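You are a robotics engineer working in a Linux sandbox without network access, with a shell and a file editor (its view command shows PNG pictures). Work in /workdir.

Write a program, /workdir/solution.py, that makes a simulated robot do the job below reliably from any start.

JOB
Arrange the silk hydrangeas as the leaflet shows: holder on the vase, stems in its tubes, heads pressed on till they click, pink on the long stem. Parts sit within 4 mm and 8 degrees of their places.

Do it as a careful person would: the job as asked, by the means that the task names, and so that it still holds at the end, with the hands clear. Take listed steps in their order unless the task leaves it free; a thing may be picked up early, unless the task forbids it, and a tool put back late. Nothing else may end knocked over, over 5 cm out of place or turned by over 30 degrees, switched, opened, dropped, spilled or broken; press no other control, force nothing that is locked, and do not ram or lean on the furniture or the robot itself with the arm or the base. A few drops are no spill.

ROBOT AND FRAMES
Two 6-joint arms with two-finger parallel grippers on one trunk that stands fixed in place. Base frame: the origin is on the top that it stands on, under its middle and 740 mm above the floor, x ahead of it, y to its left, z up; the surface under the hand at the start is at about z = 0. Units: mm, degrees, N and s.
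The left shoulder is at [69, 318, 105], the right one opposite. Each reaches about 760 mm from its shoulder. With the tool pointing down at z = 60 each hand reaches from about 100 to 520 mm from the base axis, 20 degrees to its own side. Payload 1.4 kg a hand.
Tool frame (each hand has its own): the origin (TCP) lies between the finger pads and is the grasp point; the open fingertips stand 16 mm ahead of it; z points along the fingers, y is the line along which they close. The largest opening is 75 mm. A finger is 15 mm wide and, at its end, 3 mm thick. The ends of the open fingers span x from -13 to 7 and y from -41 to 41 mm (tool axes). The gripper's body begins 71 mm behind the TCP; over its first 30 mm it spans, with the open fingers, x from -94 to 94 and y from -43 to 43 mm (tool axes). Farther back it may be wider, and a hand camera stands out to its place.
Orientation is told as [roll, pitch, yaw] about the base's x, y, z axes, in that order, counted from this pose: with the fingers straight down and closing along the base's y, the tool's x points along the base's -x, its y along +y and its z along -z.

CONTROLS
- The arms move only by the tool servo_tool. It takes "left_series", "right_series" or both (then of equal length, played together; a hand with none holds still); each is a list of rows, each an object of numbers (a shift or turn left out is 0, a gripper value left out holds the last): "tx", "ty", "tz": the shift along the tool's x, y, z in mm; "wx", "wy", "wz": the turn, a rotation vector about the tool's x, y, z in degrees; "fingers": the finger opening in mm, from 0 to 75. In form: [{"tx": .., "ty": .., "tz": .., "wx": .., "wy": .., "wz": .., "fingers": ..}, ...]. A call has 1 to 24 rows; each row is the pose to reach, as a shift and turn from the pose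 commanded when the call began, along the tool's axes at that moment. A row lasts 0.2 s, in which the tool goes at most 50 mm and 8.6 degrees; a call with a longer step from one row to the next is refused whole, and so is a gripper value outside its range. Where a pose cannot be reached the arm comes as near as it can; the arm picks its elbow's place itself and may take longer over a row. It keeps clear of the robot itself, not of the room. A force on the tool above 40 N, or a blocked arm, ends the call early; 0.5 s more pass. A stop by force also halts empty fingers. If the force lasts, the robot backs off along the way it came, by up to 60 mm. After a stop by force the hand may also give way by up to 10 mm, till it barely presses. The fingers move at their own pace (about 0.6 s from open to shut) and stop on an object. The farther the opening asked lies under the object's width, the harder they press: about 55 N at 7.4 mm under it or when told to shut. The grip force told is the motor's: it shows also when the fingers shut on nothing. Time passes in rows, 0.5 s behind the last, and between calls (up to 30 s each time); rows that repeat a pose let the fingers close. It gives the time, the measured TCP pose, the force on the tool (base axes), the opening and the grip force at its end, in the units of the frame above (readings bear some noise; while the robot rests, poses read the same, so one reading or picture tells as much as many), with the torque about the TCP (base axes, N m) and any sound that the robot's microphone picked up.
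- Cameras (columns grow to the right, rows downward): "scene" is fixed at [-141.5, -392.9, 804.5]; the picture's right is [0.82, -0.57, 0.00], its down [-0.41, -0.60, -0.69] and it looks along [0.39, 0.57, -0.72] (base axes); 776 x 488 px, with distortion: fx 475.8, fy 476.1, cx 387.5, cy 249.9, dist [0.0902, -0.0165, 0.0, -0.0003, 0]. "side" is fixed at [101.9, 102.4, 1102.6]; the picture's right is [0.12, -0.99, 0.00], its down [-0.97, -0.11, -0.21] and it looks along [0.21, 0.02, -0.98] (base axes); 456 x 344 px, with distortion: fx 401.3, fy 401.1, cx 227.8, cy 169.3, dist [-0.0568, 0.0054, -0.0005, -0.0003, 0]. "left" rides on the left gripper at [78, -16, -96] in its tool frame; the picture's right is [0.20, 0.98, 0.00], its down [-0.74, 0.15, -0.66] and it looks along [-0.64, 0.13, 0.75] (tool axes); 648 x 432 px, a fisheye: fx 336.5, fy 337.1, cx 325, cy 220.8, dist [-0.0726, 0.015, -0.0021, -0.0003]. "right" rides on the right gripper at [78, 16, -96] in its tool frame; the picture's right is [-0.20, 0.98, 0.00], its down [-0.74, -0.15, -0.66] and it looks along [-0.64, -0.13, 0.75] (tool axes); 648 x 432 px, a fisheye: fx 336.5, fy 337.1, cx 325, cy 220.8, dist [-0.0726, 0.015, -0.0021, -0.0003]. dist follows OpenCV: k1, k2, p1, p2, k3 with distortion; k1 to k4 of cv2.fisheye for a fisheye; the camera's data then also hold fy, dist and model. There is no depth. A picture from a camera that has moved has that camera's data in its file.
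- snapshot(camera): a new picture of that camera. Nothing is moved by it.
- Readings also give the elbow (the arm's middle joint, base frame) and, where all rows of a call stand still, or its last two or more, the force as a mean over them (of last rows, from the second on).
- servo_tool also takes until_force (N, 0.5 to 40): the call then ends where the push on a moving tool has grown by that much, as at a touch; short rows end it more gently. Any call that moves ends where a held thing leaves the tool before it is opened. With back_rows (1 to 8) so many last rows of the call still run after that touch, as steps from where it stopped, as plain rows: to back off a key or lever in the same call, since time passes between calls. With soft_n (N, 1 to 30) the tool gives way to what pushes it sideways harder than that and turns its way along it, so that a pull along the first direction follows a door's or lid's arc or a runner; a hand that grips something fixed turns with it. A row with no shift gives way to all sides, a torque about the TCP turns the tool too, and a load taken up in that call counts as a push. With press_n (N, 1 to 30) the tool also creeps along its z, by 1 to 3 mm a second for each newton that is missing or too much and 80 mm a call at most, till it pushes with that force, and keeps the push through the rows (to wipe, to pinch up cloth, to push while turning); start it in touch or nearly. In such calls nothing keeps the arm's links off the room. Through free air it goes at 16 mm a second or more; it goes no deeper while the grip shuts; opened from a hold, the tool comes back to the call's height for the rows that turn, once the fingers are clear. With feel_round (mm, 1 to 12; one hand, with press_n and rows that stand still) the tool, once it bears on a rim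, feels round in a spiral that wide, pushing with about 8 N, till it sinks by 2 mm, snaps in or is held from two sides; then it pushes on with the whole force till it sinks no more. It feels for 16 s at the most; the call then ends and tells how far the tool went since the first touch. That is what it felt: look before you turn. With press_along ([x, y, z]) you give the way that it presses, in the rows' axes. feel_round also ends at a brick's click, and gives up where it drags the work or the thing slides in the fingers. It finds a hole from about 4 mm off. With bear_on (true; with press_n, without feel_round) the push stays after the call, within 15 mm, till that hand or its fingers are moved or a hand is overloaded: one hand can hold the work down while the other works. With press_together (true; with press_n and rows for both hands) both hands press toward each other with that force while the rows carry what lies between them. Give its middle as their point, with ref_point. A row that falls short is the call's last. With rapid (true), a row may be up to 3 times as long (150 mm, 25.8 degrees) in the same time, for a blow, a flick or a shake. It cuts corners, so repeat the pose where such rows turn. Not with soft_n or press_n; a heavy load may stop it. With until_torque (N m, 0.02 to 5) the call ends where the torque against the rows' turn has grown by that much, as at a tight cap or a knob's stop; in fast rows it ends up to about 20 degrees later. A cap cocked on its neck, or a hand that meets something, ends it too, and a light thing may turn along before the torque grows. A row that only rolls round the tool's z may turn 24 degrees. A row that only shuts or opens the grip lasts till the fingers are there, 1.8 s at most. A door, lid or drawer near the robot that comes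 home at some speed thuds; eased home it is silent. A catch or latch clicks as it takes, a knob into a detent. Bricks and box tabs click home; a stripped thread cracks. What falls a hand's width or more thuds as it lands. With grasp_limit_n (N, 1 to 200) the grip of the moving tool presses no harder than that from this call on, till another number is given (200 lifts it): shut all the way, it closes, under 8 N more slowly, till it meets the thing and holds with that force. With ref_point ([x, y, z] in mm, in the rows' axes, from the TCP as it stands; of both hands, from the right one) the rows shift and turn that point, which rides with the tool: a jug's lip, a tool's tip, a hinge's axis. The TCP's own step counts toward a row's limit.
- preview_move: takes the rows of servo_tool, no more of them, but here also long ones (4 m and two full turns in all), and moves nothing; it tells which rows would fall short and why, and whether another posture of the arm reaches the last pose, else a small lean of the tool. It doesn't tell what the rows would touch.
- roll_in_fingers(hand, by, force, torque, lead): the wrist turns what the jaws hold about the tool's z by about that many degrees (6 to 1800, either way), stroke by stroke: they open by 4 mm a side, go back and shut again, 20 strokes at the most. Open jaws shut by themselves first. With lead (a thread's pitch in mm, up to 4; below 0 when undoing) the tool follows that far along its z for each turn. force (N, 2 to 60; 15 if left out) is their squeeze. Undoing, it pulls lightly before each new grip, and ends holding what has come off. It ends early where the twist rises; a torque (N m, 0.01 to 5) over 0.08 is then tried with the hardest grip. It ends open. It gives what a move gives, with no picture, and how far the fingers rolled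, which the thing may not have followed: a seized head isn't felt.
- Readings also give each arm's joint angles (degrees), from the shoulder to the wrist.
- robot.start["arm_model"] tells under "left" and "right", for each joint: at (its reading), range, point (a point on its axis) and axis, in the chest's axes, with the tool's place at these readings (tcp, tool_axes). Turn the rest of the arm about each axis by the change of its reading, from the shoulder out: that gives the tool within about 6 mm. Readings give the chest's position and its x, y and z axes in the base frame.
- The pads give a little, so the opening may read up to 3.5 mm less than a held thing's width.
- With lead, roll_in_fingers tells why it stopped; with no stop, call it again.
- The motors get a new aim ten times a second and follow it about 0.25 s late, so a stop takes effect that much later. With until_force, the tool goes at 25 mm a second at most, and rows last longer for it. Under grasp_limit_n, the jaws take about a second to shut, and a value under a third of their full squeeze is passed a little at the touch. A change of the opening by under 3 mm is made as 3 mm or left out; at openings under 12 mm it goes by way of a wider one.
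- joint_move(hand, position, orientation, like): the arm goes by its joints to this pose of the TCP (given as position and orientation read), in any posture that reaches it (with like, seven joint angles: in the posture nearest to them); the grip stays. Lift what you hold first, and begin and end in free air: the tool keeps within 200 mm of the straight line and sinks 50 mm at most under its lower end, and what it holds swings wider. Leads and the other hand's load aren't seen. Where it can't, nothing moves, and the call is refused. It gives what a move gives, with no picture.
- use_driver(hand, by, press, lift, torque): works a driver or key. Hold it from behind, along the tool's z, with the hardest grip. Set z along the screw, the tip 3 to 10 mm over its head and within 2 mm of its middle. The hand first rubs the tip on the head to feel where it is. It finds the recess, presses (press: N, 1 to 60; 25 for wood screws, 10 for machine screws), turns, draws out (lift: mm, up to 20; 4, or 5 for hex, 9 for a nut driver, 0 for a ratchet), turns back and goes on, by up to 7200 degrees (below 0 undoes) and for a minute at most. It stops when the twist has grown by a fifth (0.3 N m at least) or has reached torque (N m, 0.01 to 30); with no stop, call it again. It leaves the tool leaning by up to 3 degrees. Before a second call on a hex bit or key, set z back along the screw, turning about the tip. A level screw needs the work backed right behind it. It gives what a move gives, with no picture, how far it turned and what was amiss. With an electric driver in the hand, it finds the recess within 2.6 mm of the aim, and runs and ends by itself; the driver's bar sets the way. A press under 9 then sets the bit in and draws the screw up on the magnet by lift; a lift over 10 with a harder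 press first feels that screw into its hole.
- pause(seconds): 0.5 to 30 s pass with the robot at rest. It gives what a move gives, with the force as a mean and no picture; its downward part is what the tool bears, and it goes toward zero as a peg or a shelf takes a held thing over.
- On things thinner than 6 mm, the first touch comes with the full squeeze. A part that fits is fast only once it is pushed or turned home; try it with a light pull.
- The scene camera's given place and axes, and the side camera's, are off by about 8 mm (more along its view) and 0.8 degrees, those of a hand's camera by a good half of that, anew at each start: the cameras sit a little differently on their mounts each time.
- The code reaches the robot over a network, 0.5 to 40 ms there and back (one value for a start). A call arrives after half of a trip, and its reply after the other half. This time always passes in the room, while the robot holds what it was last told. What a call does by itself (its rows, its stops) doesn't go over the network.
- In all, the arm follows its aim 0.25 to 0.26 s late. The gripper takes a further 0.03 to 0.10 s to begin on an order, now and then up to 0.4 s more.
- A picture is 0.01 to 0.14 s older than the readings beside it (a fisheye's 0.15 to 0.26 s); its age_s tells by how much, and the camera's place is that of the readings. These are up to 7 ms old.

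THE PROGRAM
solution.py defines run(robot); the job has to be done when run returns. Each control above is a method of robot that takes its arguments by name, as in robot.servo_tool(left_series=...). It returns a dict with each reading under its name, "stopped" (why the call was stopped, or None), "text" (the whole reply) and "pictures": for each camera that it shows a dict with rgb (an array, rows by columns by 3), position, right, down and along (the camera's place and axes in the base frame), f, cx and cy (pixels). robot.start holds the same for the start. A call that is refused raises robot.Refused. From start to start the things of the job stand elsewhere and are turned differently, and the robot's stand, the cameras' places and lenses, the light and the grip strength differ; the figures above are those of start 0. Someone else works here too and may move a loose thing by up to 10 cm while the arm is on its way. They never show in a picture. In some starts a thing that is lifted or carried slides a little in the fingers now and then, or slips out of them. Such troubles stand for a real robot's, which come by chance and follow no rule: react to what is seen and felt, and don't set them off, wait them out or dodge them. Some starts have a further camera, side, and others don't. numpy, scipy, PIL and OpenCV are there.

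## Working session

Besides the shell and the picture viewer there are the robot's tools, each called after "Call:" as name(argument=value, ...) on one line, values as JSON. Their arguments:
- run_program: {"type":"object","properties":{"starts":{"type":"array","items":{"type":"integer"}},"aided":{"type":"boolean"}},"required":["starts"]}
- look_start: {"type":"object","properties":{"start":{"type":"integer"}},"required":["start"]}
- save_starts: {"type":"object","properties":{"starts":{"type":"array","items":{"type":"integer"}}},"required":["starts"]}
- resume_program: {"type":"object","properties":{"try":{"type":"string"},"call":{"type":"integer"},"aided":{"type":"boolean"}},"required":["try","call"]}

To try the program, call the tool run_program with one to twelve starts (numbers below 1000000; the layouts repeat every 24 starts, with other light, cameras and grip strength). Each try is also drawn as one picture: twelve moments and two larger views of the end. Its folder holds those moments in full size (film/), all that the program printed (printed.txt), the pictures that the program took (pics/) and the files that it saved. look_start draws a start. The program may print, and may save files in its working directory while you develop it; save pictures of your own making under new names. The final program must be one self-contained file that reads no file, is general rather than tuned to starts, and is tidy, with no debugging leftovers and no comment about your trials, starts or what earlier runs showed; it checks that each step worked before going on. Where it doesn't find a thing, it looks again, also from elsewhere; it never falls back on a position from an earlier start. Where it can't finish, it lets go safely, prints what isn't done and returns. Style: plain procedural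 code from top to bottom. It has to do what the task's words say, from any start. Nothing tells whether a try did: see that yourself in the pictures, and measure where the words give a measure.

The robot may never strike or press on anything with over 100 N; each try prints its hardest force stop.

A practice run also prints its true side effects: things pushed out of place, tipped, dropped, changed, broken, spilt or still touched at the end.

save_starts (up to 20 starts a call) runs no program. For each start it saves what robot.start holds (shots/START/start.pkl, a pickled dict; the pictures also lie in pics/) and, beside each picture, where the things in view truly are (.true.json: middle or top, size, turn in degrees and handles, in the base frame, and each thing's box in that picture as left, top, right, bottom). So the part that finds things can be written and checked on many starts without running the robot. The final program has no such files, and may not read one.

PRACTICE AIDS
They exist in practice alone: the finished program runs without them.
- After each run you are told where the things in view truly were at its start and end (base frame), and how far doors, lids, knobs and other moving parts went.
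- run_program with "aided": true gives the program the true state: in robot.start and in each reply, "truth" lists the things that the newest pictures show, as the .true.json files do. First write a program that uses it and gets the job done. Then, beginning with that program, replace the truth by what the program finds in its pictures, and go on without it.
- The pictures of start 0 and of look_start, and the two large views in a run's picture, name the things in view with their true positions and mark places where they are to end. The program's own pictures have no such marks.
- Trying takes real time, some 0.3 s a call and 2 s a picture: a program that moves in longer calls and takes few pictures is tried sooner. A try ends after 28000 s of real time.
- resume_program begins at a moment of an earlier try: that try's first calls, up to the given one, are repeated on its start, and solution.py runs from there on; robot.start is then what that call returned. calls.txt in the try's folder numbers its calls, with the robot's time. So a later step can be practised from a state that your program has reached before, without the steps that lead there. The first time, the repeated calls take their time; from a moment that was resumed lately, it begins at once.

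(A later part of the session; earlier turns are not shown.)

```bash
cd /workdir && ls && wc -l src/*.py && cat src/00_head.py src/10_geom.py src/20_arm.py src/25_body.py
```

```text
__pycache__
build.py
cache.py
cal.py
cal2.py
design.py
dev.py
edge.py
fing.py
fitk.py
g_fing.py
g_grip.py
g_holder.py
g_stem.py
geo.py
kin0.py
lib0.py
pics
posy.py
runs
sfm.py
shots
solution.py
src
start0
t1.py
t10.py
t11.py
t12.py
t13.py
t2.py
t3.py
t4.py
t5.py
t6.py
t7.py
t8.py
t9.py
tmp
tools.py
   26 src/00_head.py
   69 src/10_geom.py
  155 src/20_arm.py
   46 src/25_body.py
   76 src/30_cam.py
  103 src/40_cal.py
   92 src/45_parts.py
  288 src/46_find.py
  144 src/50_path.py
   36 src/60_survey.py
  125 src/65_look.py
  102 src/70_plan.py
 1262 total
"""Arranges the silk hydrangeas: holder on the vase, stems in its tubes, heads on the stems.

The hands first look over the table and calibrate both arms from those pictures. Each part is then
found by its colour, measured by its outline, picked up by whichever arm can bring it to its place,
and lined up there while the other hand watches from the side.

Lengths are in mm and angles in degrees. A pose is a 4 x 4 matrix; most functions take stacks.
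"""
from types import SimpleNamespace as Record

import cv2
import numpy as np
from numpy.linalg import inv, norm
from scipy import ndimage, sparse
from scipy.sparse.linalg import spsolve
from scipy.spatial.transform import Rotation

UP = np.array([0.0, 0.0, 1.0])
world = Record()
dice = np.random.default_rng(1)


class Setback(Exception):
    """A step did not work out; it may be tried again."""


# ---------------------------------------------------------------- poses

def unit(v):
    return v / (norm(v, axis=-1, keepdims=True) + 1e-12)


def dot(a, b):
    return (a * b).sum(-1)


def angle(a, b):
    return np.degrees(np.arccos(np.clip(dot(unit(a), unit(b)), -1, 1)))


def heading(azimuth, elevation=0.0):
    a, e = np.broadcast_arrays(np.radians(azimuth), np.radians(elevation))
    return np.stack([np.cos(a) * np.cos(e), np.sin(a) * np.cos(e), np.sin(e)], -1)


def shift(x=0.0, y=0.0, z=0.0):
    offset = np.stack(np.broadcast_arrays(x, y, z), -1)
    pose = np.tile(np.eye(4), offset.shape[:-1] + (1, 1))
    pose[..., :3, 3] = offset
    return pose


def spin(axis, degrees):
    """A turn about the axis "x", "y" or "z"."""
    i, j = {"x": (1, 2), "y": (2, 0), "z": (0, 1)}[axis]
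    a = np.radians(degrees)
    pose = np.tile(np.eye(4), np.shape(a) + (1, 1))
    pose[..., i, i] = pose[..., j, j] = np.cos(a)
    pose[..., j, i], pose[..., i, j] = np.sin(a), -np.sin(a)
    return pose


def from_step(step):
    """The pose for a shift and a rotation vector."""
    step = np.asarray(step, float)
    pose = shift(*np.moveaxis(step[..., :3], -1, 0))
    turn = Rotation.from_rotvec(step[..., 3:].reshape(-1, 3), degrees=True)
    pose[..., :3, :3] = turn.as_matrix().reshape(step.shape[:-1] + (3, 3))
    return pose


def to_step(pose):
    turn = Rotation.from_matrix(pose[..., :3, :3].reshape(-1, 3, 3)).as_rotvec(degrees=True)
    return np.concatenate([pose[..., :3, 3], turn.reshape(pose.shape[:-2] + (3,))], -1)


def frame(origin, z, toward_x):
    z = unit(np.asarray(z, float))
    y = unit(np.cross(z, toward_x))
    columns = np.stack(np.broadcast_arrays(np.cross(y, z), y, z, origin), -1)
    pose = np.tile(np.eye(4), columns.shape[:-2] + (1, 1))
    pose[..., :3, :] = columns
    return pose


def carry(pose, points):
    """Points (rows) given in the axes of a pose, told in the base frame."""
    return points @ np.swapaxes(pose[..., :3, :3], -1, -2) + pose[..., None, :3, 3]


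def lifted(pose, offset):
    """The pose moved by an offset along the base's axes."""
    return shift(*np.moveaxis(np.asarray(offset, float), -1, 0)) @ pose


# ---------------------------------------------------------------- the arms

LOWEST = np.array([-148.0, -88, 22, -88, -84, -118])
HIGHEST = np.array([148.0, 118, 175, 88, 84, 118])
TOOL = spin("y", 180) @ shift(44, 0, 166.3)
LAG = np.array([(-.36, -1.1, -.92, -.85, -.58, -.55), (.38, .84, .7, .78, .58, .55)])  # command less angle, either way
STIFFNESS = np.radians([80, 80, 80, 40, 10, 10])  # N m per degree
PLAY = np.array([0.17, 0.1, 0.1, 0.1, 0.09, 0.08])

# An arm's calibration: joint offsets, sag per N m, play, camera mount and foot; usual values, spread.
USUAL = np.array([[0] * 6, [0, .04, .04, .2, .6, .05], [.17, .1, .1, .1, .13, .08], [0] * 6, [0] * 6])
SPREAD = np.array([[1.5, 1, 1, 2.5, 2.5, 2.5], [.01, .02, .02, .2, .3, .2], [.03] * 6,
                   [5, 5, 5, .35, .35, .35], [2.5, 2.5, 2.5, .3, .3, .01]])


def new_arm(name):
    side = 1 if name == "left" else -1
    mount = frame([78.2, -16.2 * side, -96.35], [-0.6422, 0.1333 * side, 0.7549],
                  [0.2031 * side, 0.9792, 0])
    return Record(name=name, side=side, home=shift(60, 300 * side, 105), mount=mount,
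                  calibration=USUAL.astype(float), q=None, sent=None, pull=np.zeros(6), lag=LAG.copy(), held=None)


def links(q):
    """Poses of the turret, upper arm, forearm, two wrist links and tool, from the arm's foot."""
    turret = spin("z", q[..., 0])
    upper = turret @ shift(20) @ spin("y", q[..., 1])
    fore = upper @ shift(0, 0, 264) @ spin("y", q[..., 2] - 90)
    wrist = fore @ shift(245, 0, 60) @ spin("y", q[..., 3] - 90)
    palm = wrist @ shift(0, 0, -74) @ spin("x", -q[..., 4])
    return turret, upper, fore, wrist, palm, palm @ spin("z", -q[..., 5]) @ TOOL


def solve_joints(foot, tool):
    """The joint angles for a tool pose; NaN where it is too far off."""
    flange = inv(foot) @ tool @ inv(TOOL)
    turret = np.degrees(np.arctan2(flange[..., 1, 3], flange[..., 0, 3]))
    m = spin("z", -turret) @ flange
    pitch = np.arctan2(m[..., 0, 2], m[..., 2, 2])
    out, up = m[..., 0, 3] - 20 + 74 * np.sin(pitch), m[..., 2, 3] + 74 * np.cos(pitch)
    fore = np.hypot(245, 60)
    cosine = (out ** 2 + up ** 2 - 264 ** 2 - fore ** 2) / (2 * 264 * fore)
    bend = np.arccos(np.where(abs(cosine) <= 1, cosine, np.nan))
    shoulder = np.arctan2(out, up) - np.arctan2(fore * np.sin(bend), 264 + fore * np.cos(bend))
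    elbow = bend + np.arctan2(60, 245)
    return np.degrees(np.stack([
        np.radians(turret), shoulder, elbow, pitch + np.pi - shoulder - elbow,
        np.arcsin(np.clip(m[..., 1, 2], -1, 1)), -np.arctan2(m[..., 1, 0], m[..., 1, 1])], -1))


def weight_torques(q):
    """Roughly what the arm's own weight puts on each joint, in N m."""
    turret, upper, fore, wrist, palm, tool = links(q)
    centres = [carry(link, np.array([centre]))[..., 0, :] for link, centre in (
        (upper, (0, 0, 132)), (fore, (122, 0, 30)), (wrist, (0, 0, -37)), (palm, (0, 0, 0)),
        (tool, (-39, 0, -106)))]
    hinges = [(upper, upper[..., :3, 1]), (fore, fore[..., :3, 1]), (wrist, wrist[..., :3, 1]),
              (palm, -palm[..., :3, 0]), (palm, tool[..., :3, 2])]
    torques = np.zeros(q.shape)
    for j, (link, axis) in enumerate(hinges):
        for centre, kg in list(zip(centres, (1.3, 0.9, 0.45, 0.35, 0.8)))[j:]:
            torques[..., j + 1] += dot(np.cross(centre - link[..., :3, 3], -9.81e-3 * kg * UP), axis)
    return torques


def misreading(calibration, q, pull):
    """True joint angles less the read ones. Weight, or else the last motion, takes up a joint's play."""
    offset, sag, play = np.moveaxis(calibration, -2, 0)[:3]
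    torque = weight_torques(q)
    return offset + sag * torque + play * np.tanh(25 * torque - 2 * pull)


def foot_of(arm):
    return arm.home @ from_step(arm.calibration[4])


def true_joints(arm):
    return arm.q + misreading(arm.calibration, arm.q, arm.pull)


def tool_at(arm, q):
    return foot_of(arm) @ links(q)[-1]


def joints_for(arm, tool):
    return solve_joints(foot_of(arm), tool)


def leeway(arm, q):
    """How far the true joint angles are from the nearest limit."""
    motors = q - arm.calibration[0]
    return np.nan_to_num(np.minimum(motors - LOWEST, HIGHEST - motors).min(-1), nan=-99)


def tool_of(arm):
    return tool_at(arm, true_joints(arm))


def other(arm):
    return world.arms[world.arms[0] is arm]


def take_readings(reply):
    """Notes each arm's motor angles, and at which end of its play each joint rests."""
    for arm in world.arms:
        tool = shift(*reply[arm.name + "_position"])
        tool[:3, :3] = Rotation.from_euler("xyz", reply[arm.name + "_orientation"], degrees=True).as_matrix()
        tool = tool @ spin("y", 180)
        read = np.delete(np.array(reply[arm.name + "_joint angles"], float), 2) - [0, 0, 0, 0, 90, 0]
        read[[0, 4, 5]] *= -arm.side
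        solved = solve_joints(arm.home, tool)
        q = np.where(abs(solved - read) < 0.2, (solved + read) / 2, read)
        if arm.q is not None:
            arm.pull = np.clip(arm.pull + (q - arm.q) / PLAY, -1, 1)
        arm.q, arm.sent = q, q if arm.sent is None else arm.sent
        arm.width = reply[arm.name + "_gripper_width"]
        arm.force = np.array(reply[arm.name + "_force"])


def send(arm, path, fingers=None, **options):
    """Plays a list of motor angles, one row each, and returns the last reply."""
    for first in range(0, len(path), 24):
        part = np.array(path[first:first + 24])
        steps = to_step(inv(links(arm.sent)[-1]) @ links(part)[-1])
        rows = [dict(zip(("tx", "ty", "tz", "wx", "wy", "wz"), step.tolist())) for step in steps]
        if fingers is not None:
            rows = [dict(row, fingers=float(fingers)) for row in rows]
        reply = world.robot.servo_tool(**{arm.name + "_series": rows}, **options)
        world.clicks += "click" in reply["text"]
        cut_short = reply["stopped"] or "out of reach" in reply["text"]
        arm.sent = None if cut_short else part[-1]
        take_readings(reply)
        if cut_short:
            raise Setback(f"the {arm.name} arm was stopped: {reply['stopped'] or 'out of reach'}")
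    return reply


def hold(arm, rows=3, **options):
    return send(arm, [arm.sent] * rows, **options)


def sweep(arm, corners, pace=32.0, settle=0):
    """Moves through true joint angles, straight in joint space and at most pace mm a row."""
    path, start = [], arm.sent
    for corner in corners:
        end = corner - misreading(arm.calibration, corner, 0)
        tools = links(np.linspace(start, end, 21))[-1]
        steps = to_step(inv(tools[:-1]) @ tools[1:])
        effort = 20 * max(norm(steps[:, :3], axis=1).max(), 4.2 * norm(steps[:, 3:], axis=1).max())
        share = np.linspace(0, 1, int(1.3 * effort / pace) + 3)[1:, None]
        path += list(start + (end - start) * (share - 0.3 * np.sin(2 * np.pi * share) / (2 * np.pi)))
        start = end
    send(arm, path + [start] * settle)


# ---------------------------------------------------------------- the room the arms take up

# Balls (x, y, z, radius). A finger's y counts from its pad; its first five balls are the tip.
FINGER_BALLS = np.array(
    [(x, 1.5, 13, 3.2) for x in (-3, 3.5)] + [(x, 2.2, 5, 4.5) for x in (-11, -4, 3)]
    + [(x, 3.2, -6, 6) for x in (-17, -8, 1.5)] + [(x, 6, -20, 8.5) for x in (-25, -13, -1)]
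    + [(x, 10, -38, 12) for x in (-36, -20, -4)] + [(x, 12, -59, 16) for x in (-80, -56, -32, -8)])
PALM_BALLS = np.array(
    [(x, y, -82, 21) for x in (-78, -44, -10) for y in (-27, 0, 27)] + [(-44, 0, z, 35) for z in (-112, -150)])
WRIST_BALLS = np.array([(0, 0, 0, 42), (0, 0, -60, 40), (62, 0, -70, 42)])
FORE_BALLS = np.array([(0, 0, 0, 52)] + [(x, 0, 58, 40) for x in (30, 80, 135, 190)])
UPPER_BALLS = np.array([(0, 0, z, 42) for z in (0, 55, 110, 165, 215)])
TURRET_BALLS = np.array([(0, 0, -85, 48), (5, 0, -40, 48)])
MAST_BALLS = np.array([(35 - 0.17 * z, 0, z, 52 if z < 100 else 36) for z in range(20, 700, 45)])
TRUNK_COUNT = len(UPPER_BALLS) + len(TURRET_BALLS)


def carry_balls(pose, balls):
    centres = carry(pose, balls[:, :3])
    return np.concatenate([centres, np.broadcast_to(balls[:, 3:], centres.shape[:-1] + (1,))], -1)


def hand_balls(arm, width):
    """The gripper and its camera, in the tool's axes; the ten fingertip balls come first."""
    finger = FINGER_BALLS + [0, width / 2, 0, 0]
    fingers = np.stack([finger, finger * [1, -1, 1, 1]], 1).reshape(-1, 4)
    camera = carry(arm.mount @ from_step(arm.calibration[3]), np.array([(0, 0, -10)]))[0]
    bracket = np.linspace([-10, 0, -122, 10], [*camera, 10], 6)[1:-1]
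    return np.vstack([fingers, PALM_BALLS, bracket, [*camera, 20]])


def arm_balls(arm, q, width):
    """The whole arm at true joint angles, from the fingertips to the foot."""
    turret, upper, fore, wrist, _, tool = (foot_of(arm) @ link for link in links(q))
    return np.concatenate([carry_balls(tool, hand_balls(arm, width)), carry_balls(wrist, WRIST_BALLS),
                           carry_balls(fore, FORE_BALLS), carry_balls(upper, UPPER_BALLS),
                           carry_balls(turret, TURRET_BALLS)], -2)


def gaps(balls, others):
    """For each ball, the distance from its surface to that of the nearest of the others."""
    a, b = balls[..., :3], others[..., :3]
    squares = dot(a, a)[..., None] - 2 * a @ np.swapaxes(b, -1, -2) + dot(b, b)[..., None, :]
    return (np.sqrt(np.maximum(squares, 0)) - others[..., None, :, 3]).min(-1, initial=999) - balls[..., 3]
```

```bash
cd /workdir && cat src/30_cam.py src/40_cal.py src/45_parts.py
```

```text
# ---------------------------------------------------------------- pictures

# Cuts through a finger, from the tip back: z, the far edge's x, thickness.
FINGER = np.array([(16, -5, 3), (2, -17, 5.5), (-12, -26, 8), (-32, -39, 17), (-52, -54, 25), (-69, -94, 25)])


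def project(view, points):
    """The pixels of points of the base frame."""
    x, y, z = np.moveaxis((points - view.camera[:3, 3]) @ view.camera[:3, :3], -1, 0)
    off = np.hypot(x, y) + 1e-9
    theta = np.minimum(np.arctan2(off, z), 1.5)
    scale = theta * np.polyval(view.lens, theta ** 2) / off
    return np.stack([x * scale, y * scale], -1) * view.focal + view.centre


def rays(view, pixels):
    """Directions in the camera's axes."""
    flat = (pixels - view.centre) / view.focal
    theta = off = norm(flat, axis=-1, keepdims=True)
    for _ in range(8):
        theta = off / np.polyval(view.lens, theta ** 2)
    return np.concatenate([unit(flat) * np.sin(theta), np.cos(theta)], -1)


def pick(image, pixels):
    """The image's values at the nearest pixels; those of its border outside."""
    column = np.clip(pixels[..., 0] + 0.5, 0, image.shape[1] - 1).astype(int)
    row = np.clip(pixels[..., 1] + 0.5, 0, image.shape[0] - 1).astype(int)
    return image[row, column]


def camera_pose(arm, calibration, q, pull):
    joints = q + misreading(calibration, q, pull)
    mount = arm.mount @ from_step(calibration[..., 3, :])
    return arm.home @ from_step(calibration[..., 4, :]) @ links(joints)[-1] @ mount


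def finger_mask(view, tool, width):
    """Where the hand's own fingers are in its picture."""
    mask = np.zeros(view.rgb.shape[:2], np.uint8)
    pieces = [[(x, y, z) for x in (-94, -44, 6.5) for y in np.linspace(-44, 44, 9) for z in (-67, -80)]]
    for side in (-1, 1):
        cuts = [[(x, side * (width / 2 + y), z) for x in (far, 6.5) for y in (0, thick)]
                for z, far, thick in FINGER]
        pieces += [a + b for a, b in zip(cuts, cuts[1:])]
    for corners in pieces:
        pixels = project(view, carry(tool, np.array(corners)))
        cv2.fillConvexPoly(mask, cv2.convexHull(pixels.round().astype(np.int32)), 1)
    return mask


def snapshot(arm):
    picture = world.robot.snapshot(camera=arm.name)["pictures"][arm.name]
    view = Record(arm=arm, rgb=np.ascontiguousarray(picture["rgb"]), lens=np.r_[picture["dist"][3::-1], 1],
                  focal=np.array([picture["f"], picture["fy"]]), centre=np.array([picture["cx"], picture["cy"]]),
                  states={a.name: Record(q=a.q, pull=a.pull, width=a.width) for a in world.arms})
    develop(view)
    world.views.append(view)
    return view


def develop(view):
    """Works out where the camera and both tools stood, and which pixels show the room."""
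    own = view.states[view.arm.name]
    view.camera = camera_pose(view.arm, view.arm.calibration, own.q, own.pull)
    for arm in world.arms:
        state = view.states[arm.name]
        state.joints = state.q + misreading(arm.calibration, state.q, state.pull)
        state.tool = tool_at(arm, state.joints)
    rows, columns = np.indices(view.rgb.shape[:2])
    blind = finger_mask(view, own.tool, own.width)
    blind[np.hypot(columns - view.centre[0], rows - view.centre[1]) > 0.98 * view.focal[0]] = 1
    blind[[0, -1]] = blind[:, [0, -1]] = 1
    view.clear = cv2.dilate(blind, np.ones((7, 7))) == 0


# ---------------------------------------------------------------- calibration

def keypoints(view):
    sift = cv2.SIFT_create(nfeatures=1500, contrastThreshold=0.012)
    mask = cv2.erode(view.clear.astype(np.uint8), np.ones((15, 15)))
    keys, words = sift.detectAndCompute(cv2.cvtColor(view.rgb, cv2.COLOR_RGB2GRAY), mask)
    if len(keys) < 2:
        return np.tile(UP, (2, 1)), np.zeros((2, 128), np.float32)
    pixels = np.array([key.pt for key in keys]) - 0.25
    return rays(view, pixels), np.sqrt(words / words.sum(1, keepdims=True))


def matches(view_a, view_b, keys_a, keys_b):
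    """Index pairs of keypoints that look alike and fit one relative pose of the two cameras."""
    alike = keys_a[1] @ keys_b[1].T
    i, j = np.arange(len(alike)), alike.argmax(1)
    best, good = alike[i, j], alike.argmax(0)[j] == i
    alike[i, j] = 0
    a, b = keys_a[0], keys_b[0][j]
    across = np.cross(a @ view_a.camera[:3, :3].T, b @ view_b.camera[:3, :3].T)
    good &= (1 - best < 0.64 * (1 - alike.max(1))) & (angle(a, b) > 1)
    good &= abs(across @ unit(view_b.camera[:3, 3] - view_a.camera[:3, 3])) < 0.15
    if good.sum() < 12:
        return []
    a, b = a[good], b[good]
    _, fits = cv2.findEssentialMat(a[:, :2] / a[:, 2:], b[:, :2] / b[:, 2:], np.eye(3),
                                   cv2.USAC_MAGSAC, 0.999, 1.2 / view_a.focal[0])
    if fits is None or fits.sum() < 10:
        return []
    return np.c_[i, j][good][fits.ravel() > 0]


def landmarks(views):
    """Spots seen in three pictures or more: their rough places, and each sighting's view, spot and ray."""
    keys = [keypoints(view) for view in views]
    first = np.cumsum([0] + [len(k[0]) for k in keys])
    pairs = np.array([pair + first[[a, b]] for a in range(len(views)) for b in range(a)
                      for pair in matches(views[a], views[b], keys[a], keys[b])]).reshape(-1, 2)
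    graph = sparse.coo_matrix((np.ones(len(pairs)), pairs.T), shape=(first[-1], first[-1]))
    label = sparse.csgraph.connected_components(graph, directed=False)[1]
    owner, ray = np.repeat(np.arange(len(views)), np.diff(first)), np.vstack([k[0] for k in keys])
    cameras = np.array([view.camera for view in views])
    spots, sightings = [], []
    for group in np.flatnonzero(np.bincount(label) >= 3):
        members = np.flatnonzero(label == group)
        members = members[np.bincount(owner[members])[owner[members]] == 1]
        if len(members) < 3:
            continue
        eyes = cameras[owner[members], :3, 3]
        ways = np.einsum("nij,nj->ni", cameras[owner[members], :3, :3], ray[members])
        across = np.eye(3) - ways[:, :, None] * ways[:, None]
        spot = np.linalg.solve(across.sum(0) + 1e-9 * np.eye(3), np.einsum("nij,nj->i", across, eyes))
        depth = dot(spot - eyes, ways)
        if depth.min() > 60 and depth.max() < 1500:
            sightings += [(member, len(spots)) for member in members]
            spots.append(spot)
    if len(spots) < 100:
        raise Setback("the pictures show too little to calibrate the arms")
    members, which = np.array(sightings).T
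    return np.array(spots), owner[members], which, ray[members]


def calibrate(views):
    """Bundle adjustment of both arms' calibrations and of the landmarks, which it returns."""
    spots, owner, which, ray = landmarks(views)
    sideways = unit(np.cross(ray, [0, 1, 0]))
    sideways = np.stack([sideways, np.cross(ray, sideways)], 1) * views[0].focal[0]
    usual = np.r_[USUAL.ravel(), USUAL.ravel(), np.zeros(6 * len(views))]
    spread = np.r_[SPREAD.ravel(), SPREAD.ravel(), np.full(6 * len(views), 0.07)]
    x = usual.copy()
    slots = np.array([np.r_[30 * (view.arm.side < 0) + np.arange(30), 60 + 6 * k + np.arange(6)]
                      for k, view in enumerate(views)])
    columns = np.repeat(np.c_[slots[owner], len(x) + 3 * which[:, None] + np.arange(3)], 2, 0)
    for tolerance in np.r_[np.geomspace(40, 0.7, 14), [0.7] * 4]:
        tried = x[slots][:, None] + 1e-3 * np.eye(37, 36, -1)
        cameras = np.array([camera_pose(view.arm, t[:, :30].reshape(-1, 5, 6),
                                        view.states[view.arm.name].q + t[:, 30:], view.states[view.arm.name].pull)
                            for view, t in zip(views, tried)])
        slopes = to_step(inv(cameras[:, :1]) @ cameras[:, 1:]) / 1e-3
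        turns = cameras[owner, 0, :3, :3]
        seen = np.einsum("nji,nj->ni", turns, spots[which] - cameras[owner, 0, :3, 3])
        way = unit(seen)
        miss = np.einsum("nij,nj->ni", sideways, way)
        weight = (dot(way, ray) > 0.5) / (1 + dot(miss, miss) / (2 * tolerance) ** 2) / (0.6 * tolerance)
        by_seen = (sideways - miss[:, :, None] * way[:, None]) * (weight / norm(seen, axis=1))[:, None, None]
        by_camera = np.concatenate([-by_seen, np.radians(np.cross(by_seen, seen[:, None]))], 2)
        block = np.concatenate([by_camera @ slopes[owner].swapaxes(1, 2), by_seen @ turns.swapaxes(1, 2)], 2)
        jacobian = sparse.csr_matrix((block.ravel(), columns.ravel(), 39 * np.arange(len(columns) + 1)),
                                     shape=(len(columns), len(x) + spots.size))
        stiffness = np.r_[spread ** -2.0, np.full(spots.size, 1e-5)]
        gradient = jacobian.T @ (miss * weight[:, None]).ravel()
        gradient[:len(x)] += (x - usual) / spread ** 2
        step = spsolve((jacobian.T @ jacobian + sparse.diags(stiffness)).tocsc(), -gradient,
                       permc_spec="MMD_AT_PLUS_A")
        x += step[:len(x)]
        spots += np.clip(step[len(x):].reshape(-1, 3), -200, 200)
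    for arm, calibration in zip(world.arms, x[:60].reshape(2, 5, 6)):
        arm.calibration = calibration
    for view in views:
        develop(view)
    return spots[np.bincount(which, norm(miss, axis=1) < 1.2) >= 3]


# ---------------------------------------------------------------- the parts

# Each kind has balls that fill it and rods whose edges can be seen. Its z runs up through it, from the
# vase's rim, the underside of the holder's disc, a stem's foot or the mouth of a head's socket.
# A stem's x points between its leaves, and a tube's x outward.
TUBES = spin("z", np.array([0, 120, 240])) @ shift(22, 0, 42.5) @ spin("y", 17)
VASE_HEIGHT, PLUG, TUBE_DEPTH, PIN, BLOOM = 80.0, 9.5, 30.0, 10.5, 44.0
GREEN, GOLD, PURPLE, WHITE, WOOD = range(5)


def ring(count, radius, z, size):
    return np.c_[radius * heading(np.arange(count) * 360 / count) + z * UP, np.full(count, size)]


def rod(low, high, radius, sides=0, low_rim=0, high_rim=0, pose=np.eye(4), hollow=False):
    """A cylinder along z, and how many points of each side and of each rim are looked for."""
    marks = [(low + (high - low) * (k + 0.5) / sides, 0, side) for k in range(sides) for side in (-1, 1)]
    for z, end, count in ((low, -1, low_rim), (high, 1, high_rim)):
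        marks += [(z, end, 2 * np.pi * (k + 0.5) / count) for k in range(count)]
    return Record(pose=pose, low=low, high=high, radius=radius, hollow=hollow, marks=np.array(marks).reshape(-1, 3))


def new_kind(name, colour, balls, rods, core, sights, green=0, **more):
    """A search starts from its core, and a picture of it should show its sights. Its last balls may be green.

    It is nowhere thicker than bulk, leans by lean when it rests, and goes depth far into its place.
    The fingers open to opening for it and shut on thickness.
    """
    colours = np.array([colour] * (len(balls) - green) + [GREEN] * green)
    return Record(name=name, colour=colour, colours=colours, balls=balls, rods=rods, core=np.array(core, float),
                  sights=np.array(sights, float), **more)


def stem_kind(name, length):
    leaf = [(12, 0), (20, -9), (20, 9), (29, -11), (29, 0), (29, 11), (38, -6), (38, 6), (47, 0)]
    leaves = [(*(out * heading(side) + across * heading(side + 90) + (41.5 + 0.2 * out) * UP), 2)
              for side in (-33, 33) for out, across in leaf]
    neck = length - PIN
    balls = np.vstack([np.linspace((0, 0, 2.5, 3.3), (0, 0, length - 2.5, 3.3), int(length / 7)), leaves])
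    rods = [rod(0, neck - 6, 3.3, int(length / 5), 8), rod(neck - 2, neck, 4.6, 1, 0, 8),
            rod(neck + 1, length, 2.2, 3, 0, 6)]
    return new_kind(name, GREEN, balls, rods, (0, 0, 44, 3.3), [(0, 0, 5), (25, 0, 47), (0, 0, 70), (0, 0, length)],
                    length=length, bulk=24, lean=50, depth=TUBE_DEPTH, opening=26, thickness=6.6)


def head_kind(name, colour):
    petals = np.c_[26 * heading(137.5 * np.arange(24), np.degrees(np.arcsin(np.linspace(-0.8, 0.97, 24)))), [3] * 24]
    balls = np.vstack([(0, 0, BLOOM, 27), petals + [0, 0, BLOOM, 0], [(0, 0, z, 5.5) for z in (4, 8, 12)]])
    return new_kind(name, colour, balls, [rod(0, 12, 6, 5, 14)], (0, 0, BLOOM, 22), [(0, 0, 4), (0, 0, 75)],
                    green=3, bulk=33, lean=0, depth=PIN, opening=75, thickness=55)


VASE = new_kind(
    "vase", PURPLE, np.vstack([ring(12, 27, -4, 4), ring(8, 26, -40, 28)]),
    [rod(-4, 0, 30.8, 0, 0, 40), rod(-1, 0, 24, 0, 0, 40, hollow=True)],
    (0, 0, -36, 40), ring(4, 40, 0, 0)[:, :3], bulk=60, lean=0)
HOLDER = new_kind(
    "holder", GOLD, np.vstack([ring(9, 23.5, 5, 5.5), ring(6, 13, 0.3, 9.5),
                               *carry_balls(TUBES, np.array([(0, 0, z, 6.9) for z in (-5, -14, -23)]))]),
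    [rod(0, 9.6, 29, 1, 36, 36), rod(-PLUG, 0, 22, 2, 30)] + [rod(-36, 0, 6.9, 8, 0, 14, tube) for tube in TUBES],
    (0, 0, 8, 12), [*TUBES[:, :3, 3], (0, 0, 10)], bulk=33, lean=0, depth=PLUG, opening=30, thickness=13.8)
LONG_STEM, SHORT_STEM = stem_kind("long stem", 136), stem_kind("short stem", 99)
PINK_HEAD, WHITE_HEAD = head_kind("pink head", PURPLE), head_kind("white head", WHITE)


def is_head(kind):
    return kind is PINK_HEAD or kind is WHITE_HEAD


def known_parts():
    return [part for part in world.parts if part.pose is not None]


def core_of(part):
    return carry(pose_of(part), part.kind.core[None, :3])[0]


def pose_of(part, view=None):
    """Where a part is, or was at the time of a picture. A held part's own pose counts from the tool."""
    return carrier_of(part, view) @ part.pose


def carrier_of(part, view):
    if part.arm is None:
        return np.eye(4)
    return tool_of(part.arm) if view is None else view.states[part.arm.name].tool


def balls_of(part, view=None):
    return carry_balls(pose_of(part, view), part.kind.balls)
```

```bash
cd /workdir && cat src/46_find.py
```

```text
# ---------------------------------------------------------------- finding a part by its colour

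MAP = np.stack(np.meshgrid(np.arange(0, 740, 2.0), np.arange(-760, 800, 2.0), [0.0]), -1)[:, :, 0]


def colour_depths(view):
    """For each colour, how many pixels deep each pixel lies in a patch of it; below 0 outside."""
    if not hasattr(view, "depths"):
        view.smooth = cv2.GaussianBlur(view.rgb.astype(np.float32), (0, 0), 0.7)
        red, green, blue = np.moveaxis(np.log(view.smooth + 6), -1, 0)
        red, blue = red - green, blue - green
        tint, warmth = 0.84 * red + 0.54 * blue, 0.54 * red - 0.84 * blue  # wood and greys have no tint
        tint -= np.median(tint[view.clear & (abs(tint) < 0.12)])
        grain = cv2.GaussianBlur(abs(green - cv2.GaussianBlur(green, (0, 0), 2.5)), (0, 0), 3)
        masks = [(tint < -0.11) & (red < 0.2), (tint < -0.085) & (red > 0.08), tint > 0.14,
                 (abs(tint) < 0.1) & (warmth < 0.24) & (green > 4.1) & (grain > 0.02), (abs(tint) < 0.12) & (warmth > 0.19)]
        depths = []
        for mask in masks:
            holes = ndimage.label(~mask)[0]
            mask = (mask | (np.bincount(holes.ravel()) < 250)[holes]).astype(np.uint8)
            inside, outside = (cv2.distanceTransform(m, cv2.DIST_L2, 5) for m in (mask, 1 - mask))
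            depths.append(np.clip(inside - outside + 0.5 - mask, -200, 200).astype(np.float16))
        view.depths = np.stack(depths, -1)
    return view.depths


def in_the_way(part, view):
    """Balls for the other arm and the other parts at the time of a picture."""
    state = view.states[other(view.arm).name]
    return np.vstack([arm_balls(other(view.arm), state.joints, state.width), MAST_BALLS]
                     + [balls_of(p, view) for p in known_parts() if p is not part])


def evidence(part, views):
    """For each picture: the camera as seen from what carries the part, and the colours' depths.

    They are NaN where something else may hide the part or account for the colour.
    """
    found = []
    for view in views:
        taken, balls = (~view.clear).astype(np.uint8), in_the_way(part, view)
        ways = balls[:, :3] - view.camera[:3, 3]
        balls, ways = balls[angle(ways, view.camera[:3, 2]) < 70], ways[angle(ways, view.camera[:3, 2]) < 70]
        for pixel, size in zip(project(view, balls[:, :3]), view.focal[0] * balls[:, 3] / norm(ways, axis=1)):
            cv2.circle(taken, pixel.round().astype(int).tolist(), int(size + 1), 1, -1)
        depths = colour_depths(view).copy()
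        depths[taken > 0] = np.nan
        found.append(Record(camera=inv(carrier_of(part, view)) @ view.camera, lens=view.lens,
                            focal=view.focal, centre=view.centre, depths=depths))
    return found


def agreement(kind, balls, colours, pictures, slack):
    """How well sets of balls lie within their colours: near 1 if all do, below 0 if many do not."""
    total, seen = 0, 0
    for picture in pictures:
        scale = norm(balls[..., :3] - picture.camera[:3, 3], axis=-1) / picture.focal[0]
        depths = pick(picture.depths, project(picture, balls[..., :3]))
        depth = depths[..., np.arange(len(colours)), colours] * scale
        miss = np.maximum(balls[..., 3] - depth, depth - kind.bulk).clip(0) / (slack + scale)
        covered = (colours != kind.colour) & (depths[..., kind.colour] > 0)
        weight = (np.isfinite(depth) & ~covered) / (0.4 + scale) ** 2
        total, seen = total + np.nan_to_num(2 / (1 + miss ** 2) - 1) * weight, seen + weight
    scores = total / (seen + 0.5)
    return np.minimum(scores, 4 * scores).mean(-1)


def best_pose(kind, poses, pictures, reach):
    """Breeds poses for a kind, in steps that shrink from reach. Returns the best and its score."""
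    core = shift(*kind.core[:3])
    freedom = np.array([1, 1, 0.05, 0, 0, 0] if kind is VASE else [1, 1, 1, 2, 2, 3])
    for size in np.geomspace(reach, 0.3, 16):
        scores = agreement(kind, carry_balls(poses, kind.balls), kind.colours, pictures, 0.7 + size)
        order = np.argsort(-scores)[:16]
        best, score = poses[order[0]], scores[order[0]]
        steps = dice.standard_t(3, (12, len(order), 6)) * (dice.random((12, len(order), 6)) < 0.5)
        steps *= freedom * size * np.linspace(0, 1, 12)[:, None, None]
        poses = (poses[order] @ core @ from_step(steps) @ inv(core)).reshape(-1, 4, 4)
    return best, score


def on_table(points, inset=0):
    inside = pick(world.table, (points[..., :2] - MAP[0, 0, :2]) / 2) > inset
    return inside & (leaflet_gaps(np.insert(points, 3, 0, -1)) > 10 + inset)


def search(part, views):
    """Looks for a loose part all over the table. Sets its pose and returns the score."""
    kind, points = part.kind, []
    pictures, core = evidence(part, views), shift(*kind.core[:3])
    for picture in pictures:
        pixels = np.argwhere(picture.depths[..., kind.colour] > 0.4 * kind.core[3])[:, ::-1]
        ways = rays(picture, dice.permutation(pixels)[:1500]) @ picture.camera[:3, :3].T
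        ways = ways[ways[:, 2] < -0.1]
        drops = dice.uniform(0, 90, len(ways)) - picture.camera[2, 3]
        points.append(picture.camera[:3, 3] + ways * (drops / ways[:, 2])[:, None])
    points = np.vstack(points)
    points = points[on_table(points)]
    votes = agreement(kind, np.insert(points, 3, kind.core[3], 1)[:, None], kind.colours[:1], pictures, 3.0)
    points, best = points[np.argsort(-votes)][:np.sum(votes > 0.2)], -9
    for _ in range(5):
        if len(points) == 0:
            break
        near = norm(points - points[0], axis=1) < 55
        nearest = [p for p in pictures if np.isfinite(pick(p.depths, project(p, points[0]))[0])]
        nearest = sorted(nearest, key=lambda p: norm(p.camera[:3, 3] - points[0]))[:8]
        centres = dice.choice(points[near][:60], 700)
        resting = lifted(spin("z", dice.uniform(0, 360, 700)) @ spin("y", kind.lean), centres) @ inv(core)
        if kind is VASE:
            resting[:, 2, 3] = VASE_HEIGHT
        found = [best_pose(kind, resting, nearest, 8)]
        if kind is not VASE and found[0][1] < 0.7:
            anyhow = frame(centres, dice.normal(size=(700, 3)), dice.normal(size=(700, 3))) @ inv(core)
            pose, score = best_pose(kind, anyhow, nearest, 12)
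            turned = best_pose(kind, (pose @ core @ spin("x", 180) @ inv(core))[None], nearest, 5)
            found += [(pose, score - 0.03), (turned[0], turned[1] - 0.03)]
        for pose, score in found:
            centre = (pose @ core)[:3, 3]
            if is_head(kind) and centre[2] > 48:  # only on its peg is a head so high
                pose = shift(*centre) @ inv(core)
            if score > best:
                part.pose, best = pose, score
        points = points[~near]
        if best > 0.7:
            break
    return best


def track(part, views, reach=4.0):
    """Looks for a part near where it should be. Sets its pose and returns the score."""
    kind, pictures = part.kind, evidence(part, views)
    before = agreement(kind, carry_balls(part.pose, kind.balls), kind.colours, pictures, 1.0)
    pose, score = best_pose(kind, part.pose[None], pictures, reach) if reach else (part.pose, before)
    if score > before + 0.05:
        part.pose = pose
    return score


def level(vase):
    """Raises both arms' feet so that the table, on which the vase stands, lies at z = 0."""
    for arm in world.arms:
        arm.home = lifted(arm.home, (VASE_HEIGHT - vase.pose[2, 3]) * UP)
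    for view in world.views:
        develop(view)
    vase.pose[2, 3] = VASE_HEIGHT


def find_leaflet(spots):
    """The leaflet is the sloping plane ahead that holds the most landmarks."""
    spots = spots[(spots[:, 0] > 400) & (spots[:, 0] < 760) & (spots[:, 2] > 15) & (spots[:, 2] < 290)]
    trios = dice.choice(spots, (3000, 3))
    normals = unit(np.cross(trios[:, 1] - trios[:, 0], trios[:, 2] - trios[:, 0]))
    normals *= np.sign(normals[:, 2:])
    inliers = abs(normals @ spots.T - dot(normals, trios[:, 0])[:, None]) < 3
    best = np.argmax(inliers.sum(1) * (angle(normals, heading(180, 34)) < 22))
    face = frame(spots[inliers[best]].mean(0), normals[best], np.cross(UP, normals[best]))
    low, high = np.percentile(carry(inv(face), spots[inliers[best]])[:, 0], [1, 99])
    world.leaflet = Record(pose=face @ shift((low + high) / 2), half_width=420 - (high - low) / 2, top=272)


def map_table(views):
    """Notes how far each cell lies inside the table's edge, and where the stems' empty sockets stand.

    The sockets are wood on wood, but the holes in their tops show as dark dots.
    """
    lines = [np.ones((1, 15)), np.ones((15, 1)), np.eye(11), np.eye(11)[::-1]]
    tops, covered, darkness, seen = np.array([MAP + z * UP for z in (30, 34, 38)]), 0, 0, 0
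    for view in views:
        depths, ways = colour_depths(view), view.camera[:3, 3] - MAP
        pixels, warm = project(view, MAP), np.delete(depths, WHITE, 2).max(2) > 0
        covered += (pick(warm, pixels) - 0.5) * pick(view.clear, pixels) * unit(ways)[..., 2] ** 2
        light = np.log(view.smooth[..., 0] + 6)
        dots = np.min([cv2.morphologyEx(light, cv2.MORPH_BLACKHAT, line.astype(np.uint8)) for line in lines], 0)
        dots *= cv2.blur(np.float32(depths[..., WOOD] > 0), (15, 15)) > 0.6
        pixels = project(view, tops)
        good = pick(view.clear, pixels) & (norm(ways, axis=-1) < 480) & (unit(ways)[..., 2] > 0.45)
        darkness, seen = darkness + good * pick(cv2.dilate(dots.clip(0, 0.6), np.ones((5, 5))), pixels), seen + good
    patches = ndimage.label(ndimage.binary_opening(covered > 0, iterations=12))[0]
    table = ndimage.binary_fill_holes(patches == 1 + np.bincount(patches.ravel())[1:].argmax())
    world.table = 2 * ndimage.distance_transform_edt(table)
    votes = ndimage.gaussian_filter(darkness / (seen + 1.5), (0, 1, 1)).max(0) * on_table(MAP)
    for _ in range(3):
        x, y, _ = place = MAP.reshape(-1, 3)[votes.argmax()]
        world.sockets = np.vstack([world.sockets, (x, y, 14, 11), (x, y, 25, 11)])
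        votes[norm(MAP - place, axis=-1) < 40] = 0


# ---------------------------------------------------------------- measuring parts by their outlines

def outline(kind, eye):
    """Points on a kind's visible edges, and the edges' directions, all in its own axes."""
    points, along = [], []
    for piece in kind.rods:
        x, y, height = carry(inv(piece.pose), eye[None])[0]
        z, end, turn = piece.marks.T
        grazing = np.arccos(min(piece.radius / np.hypot(x, y), 1))
        shown = (end == 0) | (np.cos(turn) > np.cos(grazing)) | (end * (height - z) > 0)
        if piece.hollow:
            shown = end * (height - z) > 0.15 * np.hypot(x, y)
        outward = heading(np.degrees(np.arctan2(y, x) + np.where(end == 0, turn * grazing, turn)))
        points.append(carry(piece.pose, piece.radius * outward + z[:, None] * UP)[shown])
        along.append(np.where(end[:, None] == 0, UP, np.cross(UP, outward))[shown] @ piece.pose[:3, :3].T)
    return np.vstack(points), np.vstack(along)


def hidden(points, eye, rods, balls):
    """Whether a rod (with its pose) or a ball stands between each point and the eye."""
    ways, length = unit(eye - points), norm(eye - points, axis=1)
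    offsets, size = balls[:, None, :3] - points, balls[:, 3:]
    ahead = dot(offsets, ways)
    covered = ((ahead > size) & (ahead < length - size) & (dot(offsets, offsets) - ahead ** 2 < size ** 2)).any(0)
    for piece, pose in rods:
        start, way = carry(inv(pose), points), ways @ pose[:3, :3] + 1e-9
        a, b = dot(way[:, :2], way[:, :2]), dot(start[:, :2], way[:, :2])
        root = np.sqrt(np.maximum(b ** 2 - a * (dot(start[:, :2], start[:, :2]) - (piece.radius - 0.3) ** 2), 0))
        ends = (np.array([[piece.low + 0.3], [piece.high - 0.3]]) - start[:, 2]) / way[:, 2]
        covered |= np.minimum((root - b) / a, ends.max(0)) > np.maximum((-root - b) / a, ends.min(0)).clip(0)
    return covered


def find_edges(part, view, offset, span):
    """For the part's visible outline: how far off, up to span pixels, the picture's edges lie, and the slopes
    of that distance by the part's pose and by the picture's offset. NaN where there is no edge."""
    pose, eye = pose_of(part, view), view.camera[:3, 3]
    points, along = outline(part.kind, carry(inv(pose), eye[None])[0])
    pixels = project(view, carry(pose, points))
    rods = [(piece, pose_of(p, view) @ piece.pose) for p in known_parts() for piece in p.kind.rods
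            if not piece.hollow and (p.kind is not VASE or p is not part)]
    balls = np.vstack([in_the_way(part, view), carry_balls(pose, part.kind.balls)])
    shown = pick(view.clear, pixels) & ~hidden(carry(pose, points), eye, rods, balls - [0, 0, 0, 1])
    points, along, pixels = points[shown], along[shown], pixels[shown]
    if not shown.any():
        return np.zeros(0), np.zeros((0, 8))
    slopes = (project(view, carry(pose, points + 0.01 * np.eye(3)[:, None])) - pixels) / 0.01
    tangent = unit(np.einsum("inj,ni->nj", slopes, along))
    normal = tangent[:, ::-1] * [1, -1]
    steps = np.arange(-span - 1, span + 1.01, 0.25)
    line = (pixels + offset)[:, None] + steps[:, None] * normal[:, None]
    profile = sum(cv2.remap(view.smooth, (line + k * tangent[:, None]).astype(np.float32), None, cv2.INTER_LINEAR)
                  for k in (-1, 0, 1)) / 3
    contrast = norm(profile[:, 6:] - profile[:, :-6], axis=2)
    before, middle, after = contrast[:, :-2], contrast[:, 1:-1], contrast[:, 2:]
    where = steps[4:-4] + 0.125 * (after - before) / np.maximum(2 * middle - before - after, 1e-6)
    appeal = np.sqrt(middle) * np.exp(-0.5 * (steps[4:-4] / span) ** 2)
    appeal *= (middle >= np.maximum(before, after)) & (middle > 5)
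    misses = np.where(appeal.any(1), where[np.arange(len(where)), appeal.argmax(1)], np.nan)
    gradient = np.einsum("inj,nj->ni", slopes, normal)
    return misses, np.c_[gradient, np.radians(np.cross(points - part.kind.core[:3], gradient)), normal]


def measure(parts, views, spreads):
    """Fits the parts' poses to the edges in the pictures; each may move by about its spread, and each
    picture may be off a little for all of them alike. Notes on each part what share of its outline fits."""
    count = 6 * len(parts)
    stiffness = np.r_[np.repeat(spreads, 6) * np.tile([1, 1, 1, 1.5, 1.5, 1.5], len(parts)),
                      np.full(2 * len(views), 0.8)] ** -2.0
    moved = np.zeros(len(stiffness))
    for view in views:
        colour_depths(view)
    for span in (5, 3.5, 2.5, 2, 1.5):
        misses, rows, owners = [], [], []
        for i, part in enumerate(parts):
            for k, view in enumerate(views):
                slots = np.r_[6 * i:6 * i + 6, count + 2 * k, count + 2 * k + 1]
                miss, slopes = find_edges(part, view, moved[slots[6:]], span)
                misses, owners = misses + [miss], owners + [i] * len(miss)
                rows.append(slopes @ np.eye(len(moved))[slots])
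        misses, rows, step = np.nan_to_num(np.concatenate(misses), nan=99), np.vstack(rows), 0 * moved
        for _ in range(6):
            weights = (1 + ((misses - rows @ step) / (0.5 * span)) ** 2) ** -2 / (0.35 * span) ** 2
            normal = (rows.T * weights) @ rows + np.diag(stiffness)
            step = np.linalg.solve(normal, rows.T @ (weights * misses) - stiffness * moved)
        moved += step
        for i, part in enumerate(parts):
            core = shift(*part.kind.core[:3])
            part.pose = part.pose @ core @ from_step(step[6 * i:6 * i + 6]) @ inv(core)
    fitting = abs(misses - rows @ step) < 0.8
    for i, part in enumerate(parts):
        part.fit = fitting[np.equal(owners, i)].sum() / (owners.count(i) + 5)
    return inv(normal), moved


def showing(point, views, count=10):
    """The nearest pictures that have a point in view."""
    views = [view for view in views if pick(view.clear, project(view, point))]
    return sorted(views, key=lambda view: norm(view.camera[:3, 3] - point))[:count]
```

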